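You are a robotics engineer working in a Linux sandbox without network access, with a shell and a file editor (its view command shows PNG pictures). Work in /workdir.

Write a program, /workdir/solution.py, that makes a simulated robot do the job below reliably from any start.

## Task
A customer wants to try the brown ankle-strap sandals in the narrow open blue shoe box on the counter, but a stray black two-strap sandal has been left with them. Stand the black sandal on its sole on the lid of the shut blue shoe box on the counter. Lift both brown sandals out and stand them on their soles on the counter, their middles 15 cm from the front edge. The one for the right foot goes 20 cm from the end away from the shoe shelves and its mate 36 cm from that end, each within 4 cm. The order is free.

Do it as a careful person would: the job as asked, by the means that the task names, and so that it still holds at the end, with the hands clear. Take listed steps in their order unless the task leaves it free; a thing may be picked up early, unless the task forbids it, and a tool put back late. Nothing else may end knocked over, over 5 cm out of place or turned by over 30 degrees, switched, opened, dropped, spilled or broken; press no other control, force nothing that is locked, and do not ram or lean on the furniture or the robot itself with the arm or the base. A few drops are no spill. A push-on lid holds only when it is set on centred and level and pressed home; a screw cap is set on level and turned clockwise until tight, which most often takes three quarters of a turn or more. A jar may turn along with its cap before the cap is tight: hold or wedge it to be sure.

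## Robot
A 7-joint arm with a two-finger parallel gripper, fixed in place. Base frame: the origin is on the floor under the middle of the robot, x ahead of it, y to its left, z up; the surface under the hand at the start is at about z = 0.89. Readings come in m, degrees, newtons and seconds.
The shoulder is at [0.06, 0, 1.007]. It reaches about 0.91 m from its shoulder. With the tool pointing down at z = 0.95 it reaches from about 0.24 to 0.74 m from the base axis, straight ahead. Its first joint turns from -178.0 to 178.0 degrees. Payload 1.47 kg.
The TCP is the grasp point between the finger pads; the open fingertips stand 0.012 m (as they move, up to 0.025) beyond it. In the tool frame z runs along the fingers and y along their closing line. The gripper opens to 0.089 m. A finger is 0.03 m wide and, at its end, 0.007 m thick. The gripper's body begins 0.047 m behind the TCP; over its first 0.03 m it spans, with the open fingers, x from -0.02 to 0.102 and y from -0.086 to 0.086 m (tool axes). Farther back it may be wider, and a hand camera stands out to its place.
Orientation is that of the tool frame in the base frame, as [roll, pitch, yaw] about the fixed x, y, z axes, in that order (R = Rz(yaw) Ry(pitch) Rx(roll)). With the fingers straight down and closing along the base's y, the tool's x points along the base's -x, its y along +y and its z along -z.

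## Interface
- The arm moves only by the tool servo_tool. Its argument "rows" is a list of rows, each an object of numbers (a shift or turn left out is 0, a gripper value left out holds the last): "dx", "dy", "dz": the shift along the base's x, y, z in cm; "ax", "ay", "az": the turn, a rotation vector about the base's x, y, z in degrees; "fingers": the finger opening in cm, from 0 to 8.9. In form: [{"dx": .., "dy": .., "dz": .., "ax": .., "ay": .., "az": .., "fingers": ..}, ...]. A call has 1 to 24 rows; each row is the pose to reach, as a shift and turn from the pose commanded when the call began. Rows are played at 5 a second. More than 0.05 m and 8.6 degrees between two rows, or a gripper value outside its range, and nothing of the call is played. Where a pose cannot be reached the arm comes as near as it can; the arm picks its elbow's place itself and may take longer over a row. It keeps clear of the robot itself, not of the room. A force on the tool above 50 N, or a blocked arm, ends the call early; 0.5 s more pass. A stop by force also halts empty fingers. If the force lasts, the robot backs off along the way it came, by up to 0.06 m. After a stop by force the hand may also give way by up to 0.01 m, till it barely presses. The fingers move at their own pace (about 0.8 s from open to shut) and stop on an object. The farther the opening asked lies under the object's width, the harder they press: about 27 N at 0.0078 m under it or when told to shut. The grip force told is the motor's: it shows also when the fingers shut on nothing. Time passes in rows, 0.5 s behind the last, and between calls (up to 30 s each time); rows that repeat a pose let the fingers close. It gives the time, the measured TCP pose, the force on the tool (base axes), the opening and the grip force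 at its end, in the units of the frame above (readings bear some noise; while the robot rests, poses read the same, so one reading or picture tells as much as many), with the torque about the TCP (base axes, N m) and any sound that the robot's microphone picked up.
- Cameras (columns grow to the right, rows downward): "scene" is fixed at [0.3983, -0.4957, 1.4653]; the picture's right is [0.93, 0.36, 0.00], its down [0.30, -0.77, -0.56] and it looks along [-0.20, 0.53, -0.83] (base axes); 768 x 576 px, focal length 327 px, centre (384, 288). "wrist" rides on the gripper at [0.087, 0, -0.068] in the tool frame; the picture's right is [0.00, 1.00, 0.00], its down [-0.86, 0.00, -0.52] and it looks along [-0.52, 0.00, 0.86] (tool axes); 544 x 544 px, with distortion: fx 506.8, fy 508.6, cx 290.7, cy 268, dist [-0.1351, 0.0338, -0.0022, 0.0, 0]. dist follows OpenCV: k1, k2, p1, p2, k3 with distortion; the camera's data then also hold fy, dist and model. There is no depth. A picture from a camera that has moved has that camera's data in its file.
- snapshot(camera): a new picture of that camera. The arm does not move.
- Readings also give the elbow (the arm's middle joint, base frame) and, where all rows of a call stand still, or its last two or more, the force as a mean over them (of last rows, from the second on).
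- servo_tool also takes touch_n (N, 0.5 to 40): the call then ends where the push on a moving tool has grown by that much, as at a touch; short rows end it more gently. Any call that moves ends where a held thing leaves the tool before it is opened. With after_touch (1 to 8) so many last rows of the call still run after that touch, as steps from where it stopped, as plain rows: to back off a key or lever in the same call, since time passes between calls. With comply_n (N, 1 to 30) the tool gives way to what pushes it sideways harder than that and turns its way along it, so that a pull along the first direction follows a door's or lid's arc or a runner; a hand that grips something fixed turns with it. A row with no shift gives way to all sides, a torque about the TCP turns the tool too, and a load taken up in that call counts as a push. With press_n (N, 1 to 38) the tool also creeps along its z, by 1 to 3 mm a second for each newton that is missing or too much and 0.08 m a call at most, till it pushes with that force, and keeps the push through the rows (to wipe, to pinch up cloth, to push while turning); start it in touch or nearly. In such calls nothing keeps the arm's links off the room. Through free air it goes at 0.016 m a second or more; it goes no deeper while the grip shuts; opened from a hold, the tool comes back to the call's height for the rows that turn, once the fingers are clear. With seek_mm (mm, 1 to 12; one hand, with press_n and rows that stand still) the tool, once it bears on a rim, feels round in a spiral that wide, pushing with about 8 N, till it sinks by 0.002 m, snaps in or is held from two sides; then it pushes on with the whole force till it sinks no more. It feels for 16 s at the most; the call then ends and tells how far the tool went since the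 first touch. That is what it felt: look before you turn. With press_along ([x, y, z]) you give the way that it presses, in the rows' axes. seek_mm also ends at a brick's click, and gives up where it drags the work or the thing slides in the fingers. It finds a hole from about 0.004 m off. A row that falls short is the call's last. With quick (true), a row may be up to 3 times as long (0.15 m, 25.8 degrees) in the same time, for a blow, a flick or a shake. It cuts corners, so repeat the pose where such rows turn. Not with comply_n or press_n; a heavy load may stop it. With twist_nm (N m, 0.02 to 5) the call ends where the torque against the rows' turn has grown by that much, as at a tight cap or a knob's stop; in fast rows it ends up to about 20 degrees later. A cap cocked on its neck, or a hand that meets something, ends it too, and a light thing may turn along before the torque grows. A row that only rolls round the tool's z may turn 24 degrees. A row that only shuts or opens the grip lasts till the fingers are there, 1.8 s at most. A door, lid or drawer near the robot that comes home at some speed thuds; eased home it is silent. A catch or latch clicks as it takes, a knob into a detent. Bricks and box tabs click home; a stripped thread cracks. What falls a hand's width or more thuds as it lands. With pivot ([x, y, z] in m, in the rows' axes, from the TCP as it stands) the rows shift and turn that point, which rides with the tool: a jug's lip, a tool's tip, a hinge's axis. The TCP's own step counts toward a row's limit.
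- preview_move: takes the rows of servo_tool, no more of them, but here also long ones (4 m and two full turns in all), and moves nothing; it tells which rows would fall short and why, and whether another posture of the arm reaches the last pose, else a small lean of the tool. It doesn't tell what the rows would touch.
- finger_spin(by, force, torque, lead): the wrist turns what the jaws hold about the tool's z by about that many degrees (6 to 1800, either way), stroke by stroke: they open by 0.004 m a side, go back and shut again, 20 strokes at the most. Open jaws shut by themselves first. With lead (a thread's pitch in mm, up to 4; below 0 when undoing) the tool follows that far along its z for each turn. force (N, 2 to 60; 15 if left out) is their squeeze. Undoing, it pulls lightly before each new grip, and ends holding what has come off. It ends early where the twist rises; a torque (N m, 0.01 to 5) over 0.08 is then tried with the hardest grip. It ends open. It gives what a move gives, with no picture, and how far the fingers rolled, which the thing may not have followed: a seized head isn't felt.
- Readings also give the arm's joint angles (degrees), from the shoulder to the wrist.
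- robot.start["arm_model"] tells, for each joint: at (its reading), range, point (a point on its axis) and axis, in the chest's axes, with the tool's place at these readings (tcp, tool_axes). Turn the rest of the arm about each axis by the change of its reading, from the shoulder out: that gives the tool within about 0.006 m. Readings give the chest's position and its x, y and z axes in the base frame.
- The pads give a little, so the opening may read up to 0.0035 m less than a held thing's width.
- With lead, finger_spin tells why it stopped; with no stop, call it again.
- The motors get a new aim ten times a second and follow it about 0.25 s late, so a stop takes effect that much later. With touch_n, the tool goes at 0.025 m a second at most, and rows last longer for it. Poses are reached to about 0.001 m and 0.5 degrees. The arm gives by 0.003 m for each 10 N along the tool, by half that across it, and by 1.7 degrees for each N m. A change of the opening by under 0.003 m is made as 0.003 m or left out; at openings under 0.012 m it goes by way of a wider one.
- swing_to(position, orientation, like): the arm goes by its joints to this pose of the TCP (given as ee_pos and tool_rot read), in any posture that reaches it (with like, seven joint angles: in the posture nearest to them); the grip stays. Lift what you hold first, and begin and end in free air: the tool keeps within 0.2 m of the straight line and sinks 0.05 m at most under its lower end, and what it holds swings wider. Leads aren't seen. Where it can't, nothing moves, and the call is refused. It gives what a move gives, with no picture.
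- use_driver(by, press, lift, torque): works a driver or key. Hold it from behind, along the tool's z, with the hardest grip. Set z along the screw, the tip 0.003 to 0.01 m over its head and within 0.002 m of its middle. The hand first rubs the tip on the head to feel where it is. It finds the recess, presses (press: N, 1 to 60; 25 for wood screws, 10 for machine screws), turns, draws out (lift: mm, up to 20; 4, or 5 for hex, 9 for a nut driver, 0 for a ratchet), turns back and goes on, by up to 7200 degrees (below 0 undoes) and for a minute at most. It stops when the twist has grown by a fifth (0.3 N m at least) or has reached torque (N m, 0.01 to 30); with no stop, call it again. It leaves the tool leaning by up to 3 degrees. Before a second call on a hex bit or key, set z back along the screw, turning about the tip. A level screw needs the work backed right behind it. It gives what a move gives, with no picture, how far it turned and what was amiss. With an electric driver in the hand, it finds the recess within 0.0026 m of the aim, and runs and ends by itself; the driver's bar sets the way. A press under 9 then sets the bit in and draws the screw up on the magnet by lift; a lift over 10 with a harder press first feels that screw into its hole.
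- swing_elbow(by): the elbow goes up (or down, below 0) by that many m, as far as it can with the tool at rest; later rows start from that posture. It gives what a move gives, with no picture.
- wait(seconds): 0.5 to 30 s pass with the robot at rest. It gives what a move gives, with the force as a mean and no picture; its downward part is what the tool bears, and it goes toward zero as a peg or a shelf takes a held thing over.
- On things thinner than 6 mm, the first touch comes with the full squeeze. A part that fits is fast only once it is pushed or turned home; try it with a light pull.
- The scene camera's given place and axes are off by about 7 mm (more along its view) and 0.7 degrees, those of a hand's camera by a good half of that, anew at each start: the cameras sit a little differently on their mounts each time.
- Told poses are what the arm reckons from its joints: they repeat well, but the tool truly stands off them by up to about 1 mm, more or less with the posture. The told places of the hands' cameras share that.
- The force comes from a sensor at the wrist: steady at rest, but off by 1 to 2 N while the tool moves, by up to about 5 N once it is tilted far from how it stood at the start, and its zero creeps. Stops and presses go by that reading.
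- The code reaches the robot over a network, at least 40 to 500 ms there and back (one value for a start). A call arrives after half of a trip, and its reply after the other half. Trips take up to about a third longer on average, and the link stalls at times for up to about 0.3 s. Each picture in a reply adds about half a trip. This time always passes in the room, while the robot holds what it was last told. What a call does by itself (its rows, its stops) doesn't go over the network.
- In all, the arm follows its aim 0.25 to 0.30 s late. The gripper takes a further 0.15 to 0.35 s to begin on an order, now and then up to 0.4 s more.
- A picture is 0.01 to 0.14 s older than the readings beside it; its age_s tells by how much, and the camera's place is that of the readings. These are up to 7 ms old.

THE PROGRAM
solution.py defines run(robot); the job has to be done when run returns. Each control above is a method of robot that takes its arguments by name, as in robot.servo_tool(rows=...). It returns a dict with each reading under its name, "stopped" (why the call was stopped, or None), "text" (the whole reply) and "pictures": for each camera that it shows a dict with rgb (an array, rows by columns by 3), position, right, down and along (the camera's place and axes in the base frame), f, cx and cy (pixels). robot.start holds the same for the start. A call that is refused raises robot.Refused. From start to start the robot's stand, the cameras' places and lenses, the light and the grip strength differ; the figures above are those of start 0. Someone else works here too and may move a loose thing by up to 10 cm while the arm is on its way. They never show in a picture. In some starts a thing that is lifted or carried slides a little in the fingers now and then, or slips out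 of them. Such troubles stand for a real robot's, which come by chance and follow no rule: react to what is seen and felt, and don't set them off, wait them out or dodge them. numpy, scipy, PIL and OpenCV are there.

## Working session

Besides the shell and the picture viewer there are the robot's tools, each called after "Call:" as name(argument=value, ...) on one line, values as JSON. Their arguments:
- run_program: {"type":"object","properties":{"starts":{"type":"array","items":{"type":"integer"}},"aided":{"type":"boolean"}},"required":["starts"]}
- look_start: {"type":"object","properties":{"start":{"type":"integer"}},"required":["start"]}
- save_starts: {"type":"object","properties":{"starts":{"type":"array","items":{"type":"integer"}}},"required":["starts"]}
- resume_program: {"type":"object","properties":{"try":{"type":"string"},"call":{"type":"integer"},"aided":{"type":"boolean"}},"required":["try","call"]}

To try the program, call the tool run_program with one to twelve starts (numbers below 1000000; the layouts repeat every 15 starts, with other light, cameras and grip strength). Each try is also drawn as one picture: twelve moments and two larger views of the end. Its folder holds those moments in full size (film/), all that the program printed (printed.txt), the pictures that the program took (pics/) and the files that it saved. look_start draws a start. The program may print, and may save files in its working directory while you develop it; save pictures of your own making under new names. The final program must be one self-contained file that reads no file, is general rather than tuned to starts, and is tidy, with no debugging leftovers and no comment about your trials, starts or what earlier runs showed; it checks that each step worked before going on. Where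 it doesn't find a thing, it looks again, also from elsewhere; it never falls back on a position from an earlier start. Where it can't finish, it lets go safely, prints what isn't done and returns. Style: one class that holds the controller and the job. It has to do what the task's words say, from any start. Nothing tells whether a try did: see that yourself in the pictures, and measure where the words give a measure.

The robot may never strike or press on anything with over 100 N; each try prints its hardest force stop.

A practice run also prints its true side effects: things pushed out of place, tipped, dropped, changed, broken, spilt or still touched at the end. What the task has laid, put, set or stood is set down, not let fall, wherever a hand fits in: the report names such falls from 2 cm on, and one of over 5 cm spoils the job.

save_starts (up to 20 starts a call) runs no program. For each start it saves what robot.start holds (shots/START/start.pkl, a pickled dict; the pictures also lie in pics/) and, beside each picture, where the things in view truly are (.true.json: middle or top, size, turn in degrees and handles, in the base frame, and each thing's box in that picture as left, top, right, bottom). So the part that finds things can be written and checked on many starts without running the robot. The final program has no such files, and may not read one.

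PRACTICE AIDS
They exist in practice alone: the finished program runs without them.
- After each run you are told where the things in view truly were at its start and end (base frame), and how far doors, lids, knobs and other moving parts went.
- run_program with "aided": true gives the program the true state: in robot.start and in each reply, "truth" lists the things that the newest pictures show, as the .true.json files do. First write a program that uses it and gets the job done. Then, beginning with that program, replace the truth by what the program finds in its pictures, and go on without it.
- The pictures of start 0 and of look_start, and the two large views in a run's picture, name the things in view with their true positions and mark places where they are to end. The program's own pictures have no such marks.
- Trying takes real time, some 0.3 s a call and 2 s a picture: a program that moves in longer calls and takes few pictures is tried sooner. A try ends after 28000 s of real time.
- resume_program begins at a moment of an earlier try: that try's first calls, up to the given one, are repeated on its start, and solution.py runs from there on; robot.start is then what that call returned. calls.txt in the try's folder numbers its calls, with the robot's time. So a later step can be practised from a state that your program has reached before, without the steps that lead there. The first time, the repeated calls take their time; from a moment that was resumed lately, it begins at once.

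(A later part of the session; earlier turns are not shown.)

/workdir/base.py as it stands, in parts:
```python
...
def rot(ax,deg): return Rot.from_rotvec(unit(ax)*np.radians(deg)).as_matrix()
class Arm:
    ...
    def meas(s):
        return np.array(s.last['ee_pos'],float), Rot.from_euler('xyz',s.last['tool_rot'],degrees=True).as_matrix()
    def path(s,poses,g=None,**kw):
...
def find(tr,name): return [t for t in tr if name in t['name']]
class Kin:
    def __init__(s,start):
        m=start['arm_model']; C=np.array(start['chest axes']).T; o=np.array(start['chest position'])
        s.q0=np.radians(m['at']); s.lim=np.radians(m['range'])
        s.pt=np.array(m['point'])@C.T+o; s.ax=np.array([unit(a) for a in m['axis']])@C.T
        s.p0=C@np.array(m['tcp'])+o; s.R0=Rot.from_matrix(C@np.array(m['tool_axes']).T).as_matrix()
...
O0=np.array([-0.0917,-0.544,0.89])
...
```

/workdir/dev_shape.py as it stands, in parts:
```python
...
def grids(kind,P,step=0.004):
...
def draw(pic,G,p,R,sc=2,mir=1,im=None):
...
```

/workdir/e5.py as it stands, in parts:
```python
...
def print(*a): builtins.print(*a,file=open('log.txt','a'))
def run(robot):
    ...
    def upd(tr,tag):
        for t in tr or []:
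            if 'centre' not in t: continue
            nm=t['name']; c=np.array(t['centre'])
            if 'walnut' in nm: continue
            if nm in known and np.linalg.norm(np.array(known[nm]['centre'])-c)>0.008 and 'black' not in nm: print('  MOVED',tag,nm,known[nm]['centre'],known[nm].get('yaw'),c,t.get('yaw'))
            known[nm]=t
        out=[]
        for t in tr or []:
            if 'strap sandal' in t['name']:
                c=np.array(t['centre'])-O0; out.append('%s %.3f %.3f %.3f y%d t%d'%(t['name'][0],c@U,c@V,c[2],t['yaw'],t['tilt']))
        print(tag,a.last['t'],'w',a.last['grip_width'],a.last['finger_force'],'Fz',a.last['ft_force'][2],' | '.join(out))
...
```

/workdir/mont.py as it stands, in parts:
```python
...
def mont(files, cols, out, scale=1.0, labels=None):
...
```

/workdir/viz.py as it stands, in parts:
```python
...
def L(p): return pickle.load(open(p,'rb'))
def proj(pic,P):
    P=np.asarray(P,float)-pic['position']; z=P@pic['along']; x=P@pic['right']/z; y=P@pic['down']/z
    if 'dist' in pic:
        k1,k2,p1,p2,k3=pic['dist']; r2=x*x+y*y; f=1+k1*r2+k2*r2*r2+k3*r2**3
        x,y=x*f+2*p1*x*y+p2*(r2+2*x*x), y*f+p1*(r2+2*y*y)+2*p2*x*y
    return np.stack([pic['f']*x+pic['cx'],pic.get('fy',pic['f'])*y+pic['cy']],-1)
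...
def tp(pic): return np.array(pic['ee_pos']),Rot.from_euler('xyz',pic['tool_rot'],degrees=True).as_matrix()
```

View /workdir/v/a.png

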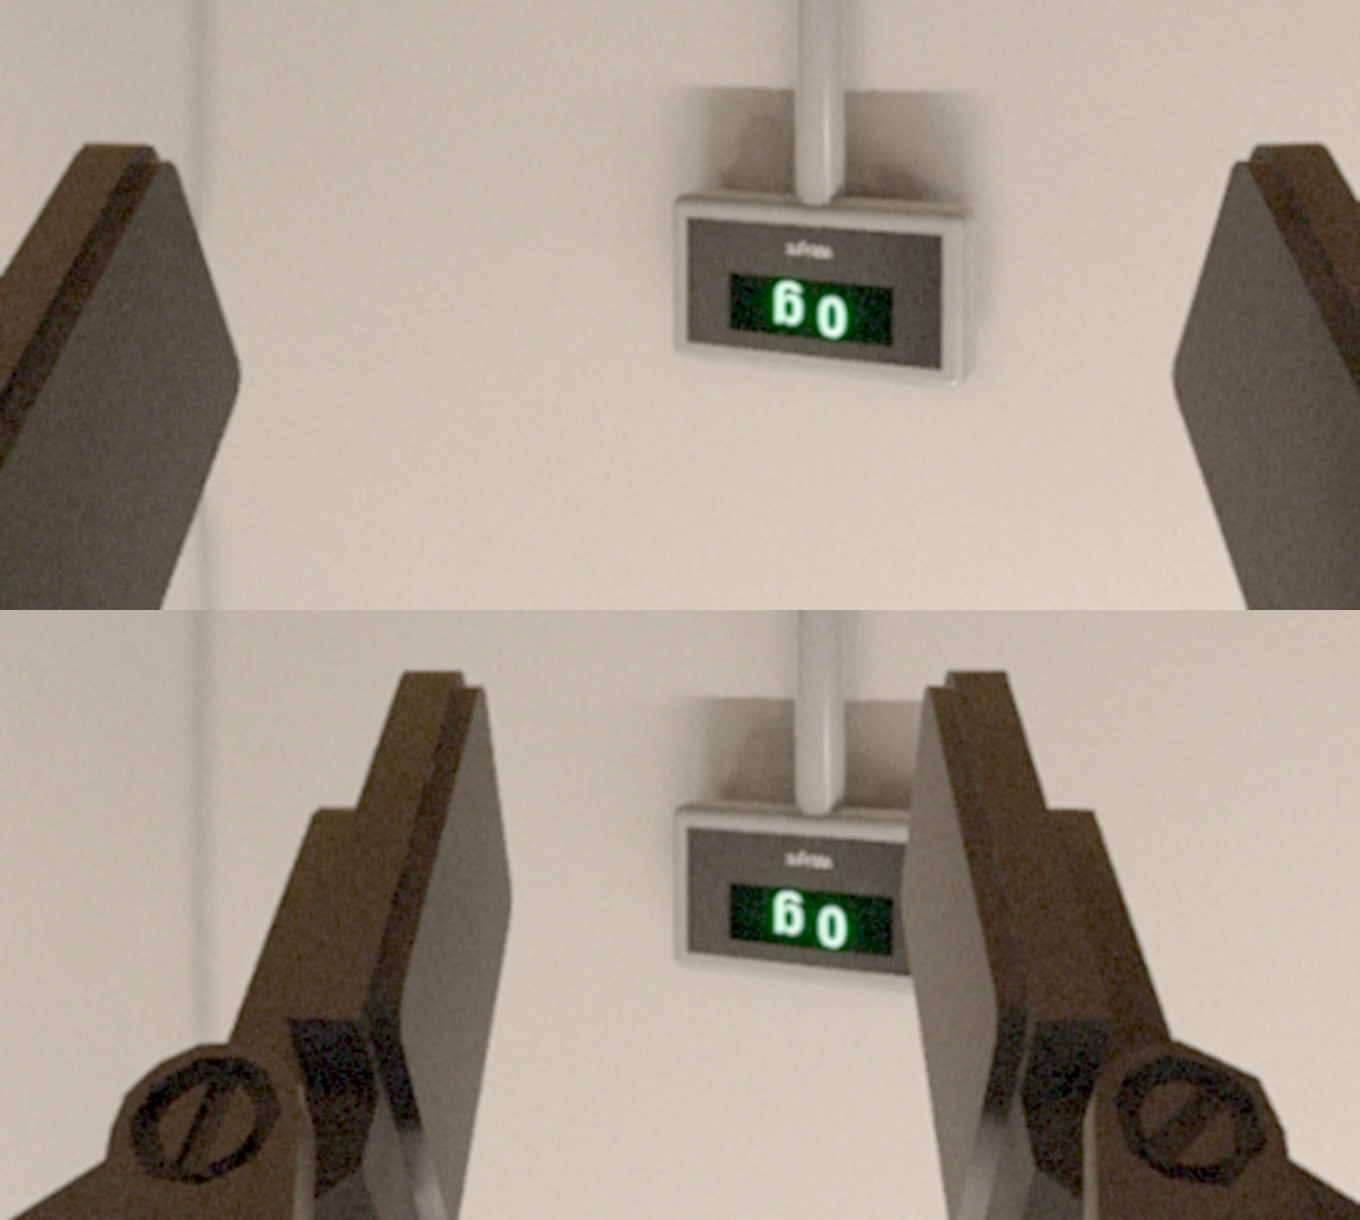

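```bash
cd /workdir; cat > dev_cal.py <<'E'
from dev_shape import *
import glob
from scipy.ndimage import map_coordinates
from scipy.optimize import least_squares
def corrected(pic,e):
    p,R=tp(pic); d=dict(pic); Q=R@Rot.from_rotvec(e[3:]).as_matrix()@R.T
    d['position']=pic['position']+R@e[:3]
    for k in ('right','down','along'): d[k]=Q@pic[k]
    return d
def nominal(pic):
    d=dict(pic); d['position']=np.array([.087,.0005,-.0684]); d['along']=CAM_A; d['down']=CAM_D; d['right']=CAM_R; d['ee_pos']=[0,0,0]; d['tool_rot']=[0,0,0]; return d
def finger_edges(g,w=.089):
    xa,xb,zt,xc,zc,t0,t1=g; h=w/2; S=[]
    for s in (-1,1):
        S+=[((xa,s*h,zt),(xb+.003,s*h,zt)),((xb,s*h,zt-.003),(xb,s*h,zt-.02)),((xc,s*(h+.0035),zc),(xc,s*(h+.0065),zc)),((xc,s*(h+t1),zc-.0015),(xc,s*(h+t1),zc-.006))]
    S=np.array(S); t=np.linspace(0,1,12)[None,:,None]
    return (S[:,:1]+(S[:,1:]-S[:,:1])*t).reshape(-1,3), np.repeat(S[:,1]-S[:,0],12,0)
def measure(pic,P,T,rng,inside):
    uv=proj(pic,P); t=proj(pic,P+T*1e-3)-uv; n=np.c_[-t[:,1],t[:,0]]/np.linalg.norm(t,axis=1)[:,None]
    n*=np.sign(np.sum(n*(uv-inside),1))[:,None]
    g=cv2.GaussianBlur(pic['rgb'].astype(np.float32).mean(2),(0,0),.8)
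    s=np.arange(-rng,rng+.01,.25); q=uv[:,None]+s[None,:,None]*n[:,None]
    v=map_coordinates(g,[q[...,1],q[...,0]],order=3,mode='nearest'); d=np.gradient(v,axis=1)
    k=d.argmax(1); return uv+s[k,None]*n,n,d.max(1)
if __name__=='__main__':
    runs=sorted(glob.glob('runs/006_*')+glob.glob('runs/007_*'),key=lambda s:int(s.split('start')[1]))
    g=np.array([.011,-.014,.011,.015,.0118,0,.0075]); N=len(runs); E=np.zeros((N,6))
    pics=[nominal(L(r+'/s1.pkl')) for r in runs]
    for it,rng in enumerate((14,6,3)):
        M=[]
        for pic,e in zip(pics,E):
            P,T=finger_edges(g,pic['grip']); c=corrected(pic,e)
            ins=proj(c,np.c_[0*P[:,0],np.sign(P[:,1])*.047,0*P[:,0]-.005]); M.append(measure(c,P,T,rng,ins))
        def res(x):
            out=[]
            for pic,e,(q,n,w) in zip(pics,x[7:].reshape(N,6),M):
                P,T=finger_edges(x[:7],pic['grip']); out+= [np.sum((proj(corrected(pic,e),P)-q)*n,1)*(w>1.5),e[:3]/.002,e[3:]/.004]
            return np.concatenate(out+[(x[:7]-g)/.002])
        r=least_squares(res,np.r_[g,E.ravel()],loss='soft_l1',x_scale=.001); g=r.x[:7]; E=r.x[7:].reshape(N,6); print(g,np.sqrt(np.mean(r.fun**2)),np.median(abs(r.fun)))
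    print((E*[1e3,1e3,1e3,57,57,57]).round(1))
    pickle.dump((g,dict(zip(runs,E))),open('cal.pkl','wb'))
    # check with lid edges
    for run,e in zip(runs,E):
        out=[]
        for ee in (0*e,e):
            obs=[]; 
            names=('s2','k5'); pcs=[corrected(L(f'{run}/{n}.pkl'),ee) for n in names]
            c=np.array(find(pcs[0]['truth'],'lid')[0]['centre']); c[2]=.988
            C=[c+a*.0875*U+b*.1535*V for a,b in ((1,1),(1,-1),(-1,-1),(-1,1))]
            t=np.linspace(.05,.95,30)[:,None]; P=np.vstack([C[i]+(C[(i+1)%4]-C[i])*t for i in range(4)]); T=np.repeat([C[(i+1)%4]-C[i] for i in range(4)],30,0)
            pc=pcs[1]; uv=proj(pc,P); ok=(uv>10).all(1)&(uv<534).all(1)
            lum=dict(pc); q,n,w=measure(pc,P,T,9,proj(pc,c)[None]); 
            d=np.sum((q-uv)*n,1)*((P-pc['position'])@pc['along'])/507*1e3
            out.append([np.median(d[i*30:i*30+30][(ok&(w>2))[i*30:i*30+30]]) if (ok&(w>2))[i*30:i*30+30].sum()>8 else np.nan for i in range(4)])
        print(run[5:],np.round(out,1).ravel())
E
python3 dev_cal.py
```

```text
[-0.0048 -0.014   0.0107 -0.0186  0.0485 -0.      0.0315] 3.192105170148201 0.23798645910248162
[-0.0044 -0.0147  0.0114 -0.0304  0.069  -0.      0.0395] 1.187710544458309 0.06283394678917009
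[-0.0047 -0.0145  0.0114 -0.0333  0.0726 -0.      0.0409] 0.9550788182338183 0.016761434529705174
[[ 1.7 -0.6 -5.1  0.   0.  -0.1]
 [ 4.5 -3.2 -6.6 -0.1  0.2 -0.4]
 [ 0.9 -0.5 -2.3 -1.  -0.6 -0.7]
 [ 1.8  2.2  5.2  1.4  0.1 -1. ]
 [-0.   0.7 -4.3  0.1 -0.  -0.6]
 [-4.6  5.3 -0.3  0.9  1.3  1. ]
 [-3.1  2.  -0.6  0.1 -0.3  0.6]
 [ 3.5 -0.4 -7.7  0.   1.5 -0.4]
 [-5.9  5.4  0.1  1.7  0.5  2.6]
 [ 0.7  0.8  2.2  0.1  0.  -0.1]
 [ 0.5 -1.5  1.5  0.1  0.  -0. ]
 [-1.7 -1.5  1.3  0.2 -0.1 -0.1]
 [-2.  -0.1  1.1 -0.1 -0.   0. ]
 [ 2.  -4.3  5.1  2.4 -1.5 -4. ]
 [ 3.2 -1.7 -7.2 -0.8 -0.4 -0.2]
 [-2.2  2.7  2.5  0.4 -0.1  0.1]]
006_start1 [-2.2  nan -0.6 -3.6 -0.9  nan  0.2 -1.9]
006_start2 [-1.9  nan -3.2 -6.3  1.1  nan -2.7 -1.4]
006_start3 [ 3.2  nan -4.9 -3.  -4.4  nan  2.5 -6.2]
006_start4 [ 4.7  nan  nan -4.3  5.9  nan  nan -0.9]
006_start5 [ 1.3  nan -1.3  6.3  0.4  nan  0.8  6.2]
006_start6 [ 4.8 -0.2 -3.3  2.4  nan -5.3  nan  6. ]
007_start7 [ 1.3 -2.   1.3  nan  1.5  2.5  1.1  nan]
007_start8 [-4.1 -1.1  3.3  nan -2.3  2.4  5.8  nan]
007_start9 [-1.4 -3.6  4.6  nan  nan -2.  -4.4  nan]
007_start10 [ 0.2  nan  2.8  nan -0.8 -0.7  3.2  nan]
007_start11 [-0.8  0.4  3.4  nan  0.8 -1.1  1.5  nan]
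007_start12 [-1.   nan  5.7  nan  1.1  nan  nan  nan]
007_start13 [ 3.2 -2.2  0.7  nan  2.3 -1.5  0.7  nan]
007_start14 [3.6 nan 2.1 nan 4.4 nan nan nan]
007_start15 [ 1.6 -3.6 -3.   nan -1.   1.7  2.3  nan]
007_start16 [1.9 nan 3.8 nan 0.9 nan 3.4 nan]
```

```bash
cd /workdir; cat > t.py <<'E'
from dev_cal import *
pic=nominal(L('runs/003_start0/w9.pkl')); print(pic['grip'])
Km=np.array([[pic['f'],0,pic['cx']],[0,pic['fy'],pic['cy']],[0,0,1]])
def ray(uv):
    x,y=cv2.undistortPoints(np.array([[uv]],float),Km,pic['dist'])[0,0]; return x*CAM_R+y*CAM_D+CAM_A
def tri(a,b,w):
    ra,rb=ray(a),ray(b); d=w/(rb-ra)[1]; return d,pic['position']+d*ra,pic['position']+d*rb
for a,b in (((68.8,365.2),(494.8,365.2)),((96,450),(469.2,451.2)),((64.4,543.6),(499.2,543.6))): print(tri(a,b,.089))
f=lambda x,y:(x/2.5,(y-610)/2.5+300)
for a,b in ((f(484,688),f(927,688)),(f(511,895),f(902,897)),(f(462,1219),f(947,1219)),(f(402,1005),f(997,1005))): print(tri(a,b,.04))
for uv in ((34,358),(61,358),(0,410),(502.4,358),(529.6,358)):
    r=ray(uv); print(uv,pic['position']+r*(0.016-.087)/r[0])
runs=sorted(glob.glob('runs/006_*')+glob.glob('runs/007_*'),key=lambda s:int(s.split('start')[1]))
mont([L(r+'/s0.pkl')['rgb'][330:,:,::-1] for r in runs],4,'v/a.png',0.6)
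E
python3 t.py
```

```text
0.089
(np.float64(0.10271710049070112), array([ 0.0165, -0.046 ,  0.009 ]), array([0.0166, 0.043 , 0.0091]))
(np.float64(0.11631463043222183), array([-0.0102, -0.046 ,  0.0088]), array([-0.0104,  0.043 ,  0.0087]))
(np.float64(0.09681514979750633), array([-0.0114, -0.0459, -0.0147]), array([-0.0111,  0.0431, -0.0145]))
(np.float64(0.11361286103984435), array([ 0.0161, -0.0214,  0.0215]), array([0.0161, 0.0186, 0.0215]))
(np.float64(0.12755928318243084), array([-0.0108, -0.0216,  0.0216]), array([-0.0109,  0.0184,  0.0215]))
(np.float64(0.09953972216028334), array([-0.013 , -0.0214, -0.0125]), array([-0.0129,  0.0186, -0.0124]))
(np.float64(0.08276264022743095), array([ 0.0169, -0.0214, -0.014 ]), array([ 0.017 ,  0.0186, -0.014 ]))
(34, 358) [ 0.016  -0.055   0.0116]
(61, 358) [ 0.016  -0.0489  0.0118]
(0, 410) [ 0.016  -0.0555 -0.0037]
(502.4, 358) [0.016  0.0459 0.012 ]
(529.6, 358) [0.016  0.052  0.0118]
```

View /workdir/v/a.png

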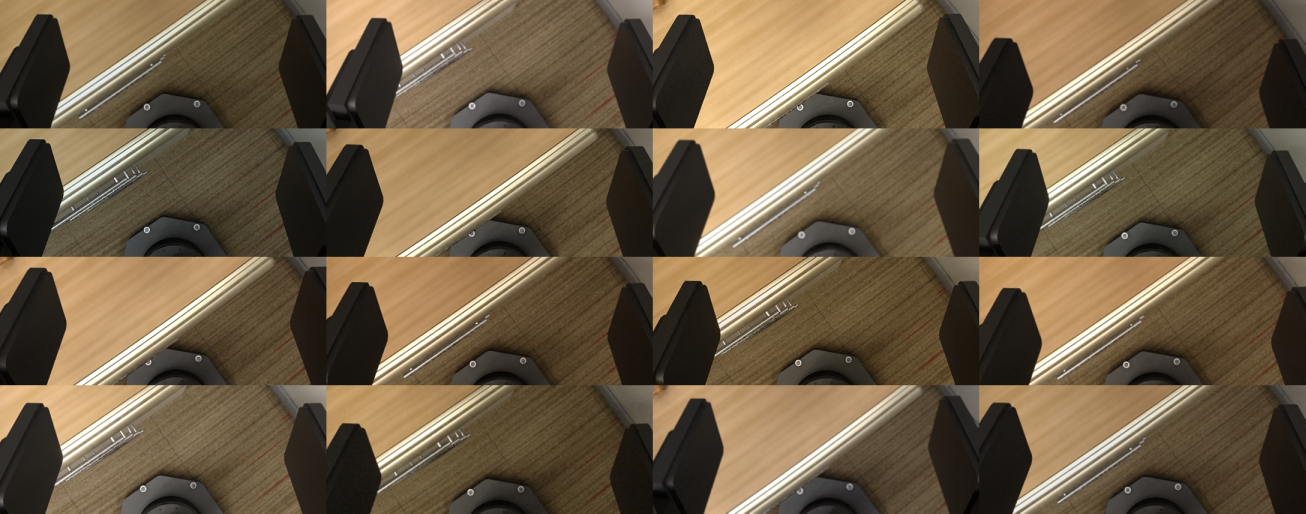

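```bash
cd /workdir; cat > dev_cal2.py <<'E'
from dev_cal import *
def cem(score,sig,rounds=25,n=120,seed=0):
    rng=np.random.default_rng(seed); m=np.zeros(len(sig)); C=np.diag(np.array(sig)**2.)
    for k in range(rounds):
        X=rng.multivariate_normal(m,C,n,method='eigh'); X[0]=m; s=score(X); top=X[np.argsort(-s)[:n//6]]
        d=top-m; m=top.mean(0); C=.35*C+.65*d.T@d/len(d)
    return m
def outline(w,dx=0,dz=0):
    h=w/2; P=[]
    poly=np.array([(.0135,0,.0092),(-.0125,0,.009),(-.0138,0,.004),(-.0142,0,-.012),(.013,.0035,.0119),(.013,.0085,.0119),(.013,.0092,.0100),(.013,.0095,.002)])+[dx,h,dz]
    t=np.linspace(.1,.9,10)[:,None]; T=[]; I=[]
    for s in (-1,1):
        for a,b in ((0,1),(2,3),(4,5),(6,7)):
            P.append((poly[a]+(poly[b]-poly[a])*t)*[1,s,1]); T.append(np.tile((poly[b]-poly[a])*[1,s,1],(10,1))); I.append(np.tile([0,s*(h+.003),-.005],(10,1)))
    return np.vstack(P),np.vstack(T),np.vstack(I)
def calib(pics,dx=0,dz=0):
    g=np.max([cv2.GaussianBlur(p['rgb'].astype(np.float32).mean(2),(0,0),.7) for p in pics],0); pic=nominal(pics[0])
    P,T,I=outline(pic['grip'],dx,dz); uv=proj(pic,P); t=proj(pic,P+T*1e-3)-uv; n=np.c_[-t[:,1],t[:,0]]/np.linalg.norm(t,axis=1)[:,None]; n*=np.sign(np.sum(n*(uv-proj(pic,I)),1))[:,None]
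    e=np.zeros(6); c=pic['position']; S=np.array([.003]*3+[.005]*3)
    for blur in (8,3,1):
        im=cv2.GaussianBlur(np.log(g+20),(0,0),blur)
        def score(X):
            X=X+e; Q=np.einsum('bji,bnj->bni',Rot.from_rotvec(X[:,3:]).as_matrix(),P-c-X[:,None,:3])+c; q=proj(pic,Q)
            f=lambda q:map_coordinates(im,[q[...,1],q[...,0]],order=1,mode='nearest')
            return (f(q+n*blur)-f(q-n*blur)).mean(1)-.003*((X/S)**2).sum(1)
        e=e+cem(score,S*blur/8)
    return e,score(np.zeros((1,6)))[0]
def lidcheck(run,e):
    pc=corrected(L(f'{run}/k5.pkl'),e); out=[]
    for nm in ('s2','k5'):
        pc=corrected(L(f'{run}/{nm}.pkl'),e)
        c=np.array(find(L(f'{run}/k5.pkl')['truth'],'lid')[0]['centre']); c[2]=.988
        C=[c+a*.0875*U+b*.1535*V for a,b in ((1,1),(1,-1),(-1,-1),(-1,1))]
        t=np.linspace(.05,.95,30)[:,None]; P=np.vstack([C[i]+(C[(i+1)%4]-C[i])*t for i in range(4)]); T=np.repeat([C[(i+1)%4]-C[i] for i in range(4)],30,0)
        uv=proj(pc,P); ok=(uv>10).all(1)&(uv<534).all(1)
        q,n,w=measure(pc,P,T,9,proj(pc,c)[None]); d=np.sum((q-uv)*n,1)*((P-pc['position'])@pc['along'])/507*1e3
        out+=[np.median(d[i*30:i*30+30][(ok&(w>2))[i*30:i*30+30]]) if (ok&(w>2))[i*30:i*30+30].sum()>8 else np.nan for i in range(4)]
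    return np.array(out)
RUNS=sorted(glob.glob('runs/006_*')+glob.glob('runs/007_*'),key=lambda s:int(s.split('start')[1]))
if __name__=='__main__':
    E=[];A=[];B=[]
    for r in RUNS:
        e,s=calib([L(f'{r}/s{i}.pkl') for i in range(4)]); E.append(e); A.append(lidcheck(r,0*e)); B.append(lidcheck(r,e))
        print(r[9:],(e*[1e3,1e3,1e3,57,57,57]).round(1),round(s,2),B[-1].round(1))
    print(np.mean(E,0)*1e3,np.std(E,0)*1e3); print(np.nanmean(A,0),np.nanstd(A,0)); print(np.nanmean(B,0),np.nanstd(B,0))
    pickle.dump(dict(zip(RUNS,E)),open('cal.pkl','wb'))
E
python3 dev_cal2.py 2>&1 | grep -v Warn
```

```text
  print(np.mean(E,0)*1e3,np.std(E,0)*1e3); print(np.nanmean(A,0),np.nanstd(A,0)); print(np.nanmean(B,0),np.nanstd(B,0))
  var = nanvar(a, axis=axis, dtype=dtype, out=out, ddof=ddof,
start1 [ 2.1 -0.5 -7.3  0.1  0.1 -0.1] 0.6 [-1.7  1.1  nan -2.5 -0.2  nan  0.7 -1.4]
start2 [ 5.3 -2.3 -8.7  0.1  0.  -0.1] 0.45 [ 0.5  3.3  nan  nan  2.8  nan -3.3 -1.8]
start3 [ 0.6  2.5 -5.5 -0.2 -0.1  0.2] 0.64 [-1.4  3.5  nan -5.   0.8  nan -0.5 -3.9]
start4 [ 2.3  2.5  5.3  0.1  0.1 -0.1] 0.47 [ 1.4  1.5  nan -1.5  1.6  nan  nan -1.3]
start5 [ 0.4  1.6 -6.2  0.4 -0.1 -0.3] 0.57 [3.1 3.1 nan nan 1.9 nan 0.2 5.8]
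start6 [-2.5  1.8 -0.3  0.1 -0.1 -0.3] 0.58 [ 2.2  1.6  nan -1.2  2.6  1.7 -1.8 -0.8]
start7 [-3.1  0.9 -3.4 -0.2  0.1  0.2] 0.48 [-2.1  2.3  nan -3.4  0.2  2.   3.4  nan]
start8 [ 5.7  0.2 -7.5  0.2  0.1 -0.3] 0.55 [-1.8  7.8  nan  nan -1.5  0.   4.7  nan]
start9 [-4.6 -1.7 -1.3 -0.1 -0.1  0.2] 0.52 [-0.9  1.2  nan -1.7  0.   1.5  2.9  nan]
start10 [ 1.1  0.9  0.1  0.1  0.  -0.1] 0.63 [-0.2  0.8  nan -1.5 -0.1  0.7  3.5  nan]
start11 [ 1.  -1.5 -0.7  0.   0.1 -0. ] 0.55 [1.9 7.  nan nan 1.1 0.  2.1 nan]
start12 [-1.2 -1.2  5.2 -0.1  0.   0.2] 0.53 [-2.1  0.2  nan -0.7 -1.1  nan  3.6  nan]
start13 [-1.7 -0.3 -0.8 -0.1 -0.1 -0. ] 0.5 [5.  2.9 nan nan 2.7 0.2 0.8 nan]
start14 [ 1.3  1.6  6.6 -0.  -0.1 -0. ] 0.46 [0.7 7.4 nan nan 0.4 nan 2.7 nan]
start15 [  3.2   0.4 -10.1  -0.4   0.    0.4] 0.48 [ 2.1  0.9  nan -1.5  2.3  0.8  1.2  nan]
start16 [-3.9  2.9  1.9  0.1 -0.  -0.1] 0.56 [-1.4 -1.7  nan  1.2 -1.3  nan  5.2  nan]
[ 0.3848  0.4868 -2.0386  0.062  -0.2199 -0.3986] [2.9453 1.5768 5.0235 3.092  1.3039 3.5055]
[ 0.1825  2.1555     nan -1.3567  0.8974 -1.7446  0.7575 -1.4126] [4.0325 4.1011    nan 3.5827 2.5702 1.4379 3.1774 4.3544]
[ 0.336   2.6877     nan -1.7691  0.76    0.8613  1.698  -0.5495] [2.0605 2.5897    nan 1.5553 1.414  0.7468 2.3113 3.0184]
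```

```bash
cd /workdir; python3 - <<'E'
s=open('dev_cal2.py').read()
a=s.index("    poly=np.array("); b=s.index("+[dx,h,dz]")
s=s[:a]+"    poly=np.array([(.0135,0,.0117),(-.0125,0,.0115),(-.0138,0,.0065),(-.0142,0,-.0095),(.015,.002,.0122),(.015,.007,.0122),(.015,.0078,.0100),(.015,.008,.002)])"+s[b:]
open('dev_cal2.py','w').write(s)
E
python3 dev_cal2.py 2>&1 | tail -3; cat > t.py <<'E'
from dev_cal2 import *
E=pickle.load(open('cal.pkl','rb'))
def flat(t,zc):
    R=rot(Z,t['yaw']); p=np.array(t['centre']); p[2]=t['foot_top_z'][0]; return p,R
ims=[]
run='runs/007_start10'
for n,kind in (('e1','brown'),('e2','brown'),('k0','black'),('k2','black')):
    pic=corrected(L(f'{run}/{n}.pkl'),E[run]); im=None; uv=[]
    for t in find(pic['truth'],'walnut' if kind=='brown' else 'black two'):
        p,R=flat(t,0); mir=1 if kind=='black' or (p-O0)@U>0.28 else -1
        im=draw(pic,grids(kind,BR if kind=='brown' else BK),p,R,2,mir,im); uv.append(proj(pic,p))
    c=(np.mean(uv,0)*2).astype(int); c=np.clip(c,390,1088-390); ims.append(im[c[1]-390:c[1]+390,c[0]-390:c[0]+390])
mont(ims,2,'v/a.png')
E
python3 t.py
```

```text
[0.3572 0.5438 0.4436 0.3627 0.124  0.0011] [2.9193 1.6017 4.9411 3.204  1.2105 3.5417]
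[ 0.1825  2.1555     nan -1.3567  0.8974 -1.7446  0.7575 -1.4126] [4.0325 4.1011    nan 3.5827 2.5702 1.4379 3.1774 4.3544]
[ 0.1839  1.7598     nan -1.2657  0.4092 -1.1078  1.1158 -0.2127] [2.0363 3.3964    nan 1.5558 1.368  0.6413 2.3024 3.0166]
```

View /workdir/v/a.png

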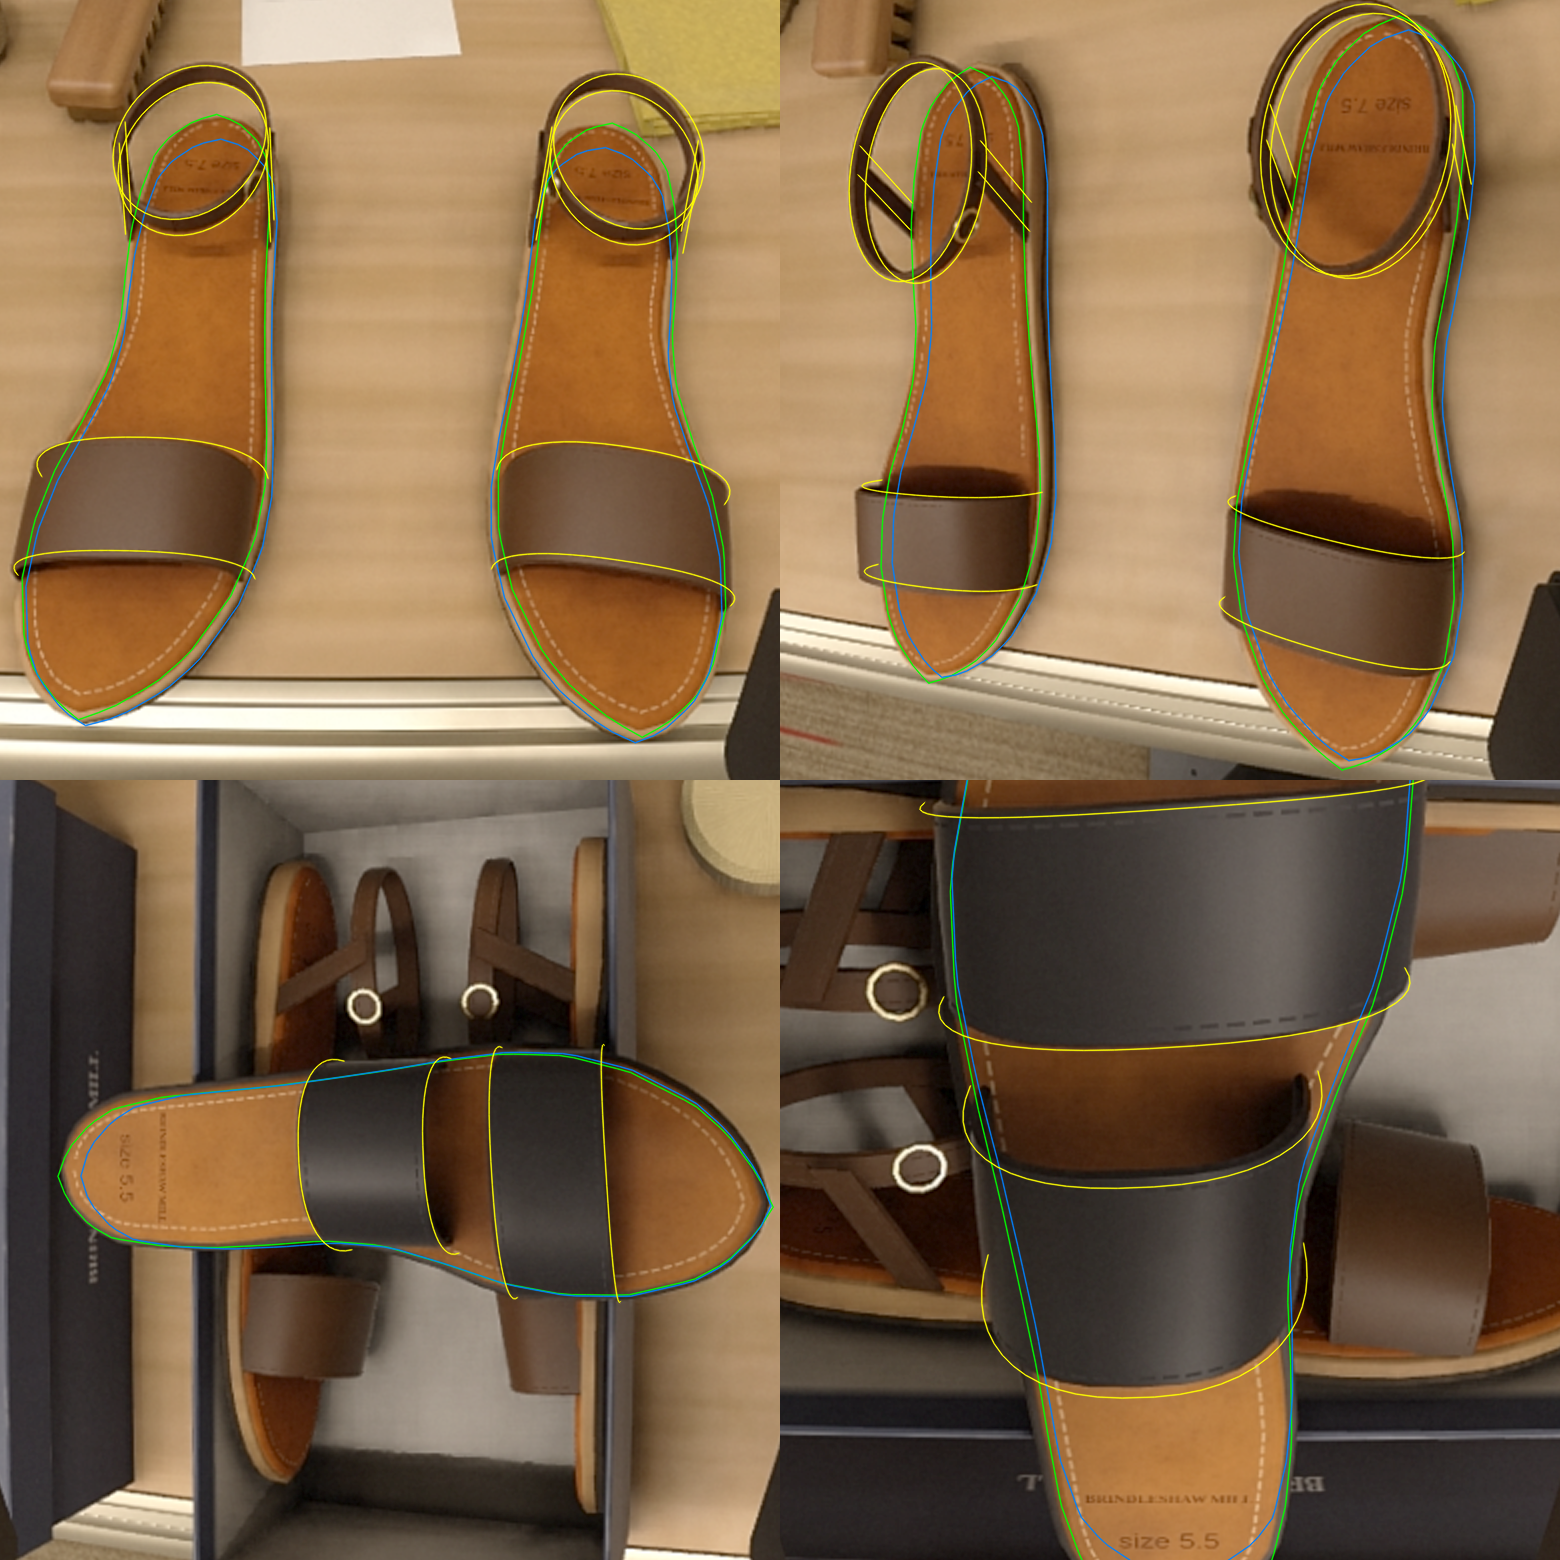

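```bash
cd /workdir; cat > dev_lab.py <<'E'
from dev_cal2 import *
E=pickle.load(open('cal.pkl','rb'))
CL=['other','wood','bed','kbed','strap','black','blue','lining','edge','under','skip']
def face(a,b,c,step=.01):
    a,b,c=map(np.array,(a,b,c)); s=np.linspace(0,1,max(2,int(np.linalg.norm(b-a)/step)))[:,None,None]; t=np.linspace(0,1,max(2,int(np.linalg.norm(c-a)/step)))[None,:,None]
    return a+(b-a)*s+(c-a)*t
def boxg(hx,hy,h,opn):
    G=[]; C=[(hx,hy),(-hx,hy),(-hx,-hy),(hx,-hy)]
    for i in range(4):
        a,b=C[i],C[(i+1)%4]; G.append(('blue' if i%2 else 'skip',face((*a,0),(*b,0),(*a,h))))
        if opn:
            a=np.array(a)-.002*np.sign(a); b=np.array(b)-.002*np.sign(b)
            G.append(('blue',face((*b,h-.012),(*a,h-.012),(*b,h)))); G.append(('lining',face((*b,0),(*a,0),(*b,h-.012))))
    G.append(('lining' if opn else 'blue',face((-hx,-hy,.002 if opn else h),(hx,-hy,.002 if opn else h),(-hx,hy,.002 if opn else h))))
    return G
def world(pic,O):
    Q=[]
    def add(G,p,R,mir=1):
        for nm,g,*two in G:
            g=(g*[1,mir,1])@R.T+p; q=np.stack([g[:-1,:-1],g[1:,:-1],g[1:,1:],g[:-1,1:]],2).reshape(-1,4,3)
            if not two:
                n=np.cross(q[:,1]-q[:,0],q[:,3]-q[:,0]); q=q[np.sum(n*(pic['position']-q[:,0]),1)>0]
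            Q.extend((CL.index(nm),x) for x in q)
    RB=np.c_[U,-V,Z]
    add(boxg(.073,.15,.1,1),O+.61*U+.19*V,RB); add(boxg(.0875,.1535,.098,0),O+.849*U+.19*V,RB)
    for t in pic['truth']:
        if 'strap sandal' not in t['name']: continue
        c=np.array(t['centre']); u=(c-O)@U; R=rot(Z,t['yaw'])
        if 'black' in t['name']:
            add([({'bed':'kbed'}.get(n,'black'),g,1) for n,g,_ in grids('black',BK)],c-.0255*Z,R)
        else:
            mir=1 if .28<u<.61 else -1
            if t['tilt']>45: R=R@rot([1,0,0],88*mir)@rot(Z,4.4*mir)
            add(grids('brown',BR),c-.026*R[:,2],R,mir)
    return Q
def labels(pic,O):
    lab=np.zeros((544,544),np.uint8)
    g=face(O+.01*U+.04*V,O+.52*U+.04*V,O+.01*U+.26*V); g2=face(O+.52*U+.04*V,O+1.1*U+.04*V,O+.52*U+.33*V)
    Q=world(pic,O); Q.sort(key=lambda x:-np.linalg.norm(x[1].mean(0)-pic['position']))
    Q=[(1,x) for gg in (g,g2) for x in np.stack([gg[:-1,:-1],gg[1:,:-1],gg[1:,1:],gg[:-1,1:]],2).reshape(-1,4,3)]+Q
    A=np.array([x[1] for x in Q]); d=(A-pic['position']); z=d@pic['along']; ok=(z>.03).all(1)&(np.linalg.norm(d,axis=2)/np.maximum(z,1e-3)<1.5).all(1); uv=proj(pic,A)
    for (c,_),q,o in zip(Q,uv,ok):
        if o: cv2.fillConvexPoly(lab,np.round(q*16).astype(np.int32),c,8,4)
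    k=np.ones((7,7),np.uint8); lab[cv2.dilate(lab,k)!=cv2.erode(lab,k)]=10
    lab[320:,:130]=10; lab[320:,435:]=10
    return lab
def origin(run):
    t=find(L(f'{run}/k0.pkl')['truth'],'harbour')[0]; O=np.array(t['centre'])-.61*U-.19*V; O[2]=.89; return O
if __name__=='__main__':
    D={}
    for r in RUNS:
        O=origin(r); D[r]={}
        for n in ('s0','s1','s2','s3','k0','k1','k2','k5','Aa','Ab','A0','Ba','Bb','B0','e0','e1','e2'):
            pic=corrected(L(f'{r}/{n}.pkl'),E[r]); D[r][n]=labels(pic,O)
    pickle.dump(D,open('labels.pkl','wb'))
E
time python3 dev_lab.py; cat > t.py <<'E'
from dev_lab import *
D=pickle.load(open('labels.pkl','rb'))
for r in RUNS:
    X={c:[] for c in range(10)}; ws=[]
    for n,lab in D[r].items():
        rgb=L(f'{r}/{n}.pkl')['rgb']
        for c in X: X[c].append(rgb[lab==c])
        if n in ('s0','s1','s2','k0','e0','e1'): ws.append(int(np.median(rgb[lab==1][:,1])))
    print(r[14:].rjust(2),' '.join('%s'%CL[c][:5]+'(%d %d %d)'%tuple(np.median(np.vstack(X[c]),0)) for c in range(1,8)),ws)
E
python3 t.py
```

```text
 1 wood(156 126 86) bed(74 33 9) kbed(125 78 33) strap(54 35 20) black(33 31 29) blue(62 63 69) linin(85 81 73) [135, 130, 134, 103, 123, 132]
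 2 wood(199 159 114) bed(123 60 20) kbed(151 93 48) strap(78 52 35) black(50 45 45) blue(93 93 107) linin(117 109 103) [179, 166, 157, 127, 151, 166]
 3 wood(192 153 103) bed(101 47 14) kbed(152 93 39) strap(70 46 27) black(43 39 36) blue(81 81 86) linin(110 104 92) [169, 171, 143, 121, 150, 151]
 4 wood(158 122 81) bed(83 35 10) kbed(129 75 31) strap(54 33 20) black(33 30 28) blue(62 58 59) linin(88 81 72) [134, 122, 118, 85, 124, 133]
 5 wood(156 133 96) bed(76 36 10) kbed(110 71 34) strap(55 39 25) black(34 34 35) blue(61 67 78) linin(84 84 79) [142, 126, 139, 106, 131, 147]
 6 wood(162 129 87) bed(93 43 10) kbed(130 79 33) strap(56 37 21) black(34 32 29) blue(62 63 67) linin(91 85 76) [137, 142, 119, 102, 125, 141]
 7 wood(197 159 111) bed(103 51 17) kbed(162 101 48) strap(78 52 33) black(47 43 42) blue(81 79 84) linin(114 107 98) [160, 158, 163, 125, 156, 173]
 8 wood(179 149 101) bed(90 43 12) kbed(139 90 40) strap(63 43 26) black(36 35 33) blue(69 71 75) linin(98 96 86) [161, 157, 150, 112, 140, 160]
 9 wood(178 141 98) bed(91 41 13) kbed(142 86 38) strap(65 42 26) black(39 36 34) blue(73 72 78) linin(101 94 86) [151, 139, 126, 116, 136, 164]
10 wood(164 124 80) bed(86 35 8) kbed(131 75 30) strap(57 34 19) black(34 29 26) blue(63 58 57) linin(90 80 69) [134, 117, 123, 102, 125, 131]
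11 wood(178 136 85) bed(95 41 9) kbed(130 76 30) strap(63 39 20) black(39 33 28) blue(66 60 57) linin(97 87 72) [143, 144, 140, 100, 146, 140]
12 wood(159 121 78) bed(80 33 8) kbed(119 68 27) strap(53 32 18) black(33 29 26) blue(58 54 56) linin(86 77 67) [146, 126, 112, 96, 122, 120]
13 wood(198 161 114) bed(118 58 18) kbed(162 102 50) strap(79 53 35) black(51 47 46) blue(85 80 79) linin(117 110 103) [176, 168, 158, 123, 156, 169]
14 wood(166 129 83) bed(88 38 9) kbed(130 78 32) strap(57 36 20) black(34 31 27) blue(60 56 52) linin(90 84 72) [142, 135, 116, 96, 123, 138]
15 wood(178 143 104) bed(94 44 16) kbed(139 86 42) strap(64 43 29) black(39 36 37) blue(76 75 86) linin(101 96 93) [146, 144, 132, 114, 134, 161]
16 wood(160 126 87) bed(74 31 9) kbed(122 73 32) strap(57 36 22) black(35 32 30) blue(59 57 63) linin(85 79 72) [135, 130, 132, 103, 123, 135]
real	0m36.324s
user	0m31.164s
sys	0m0.870s
```

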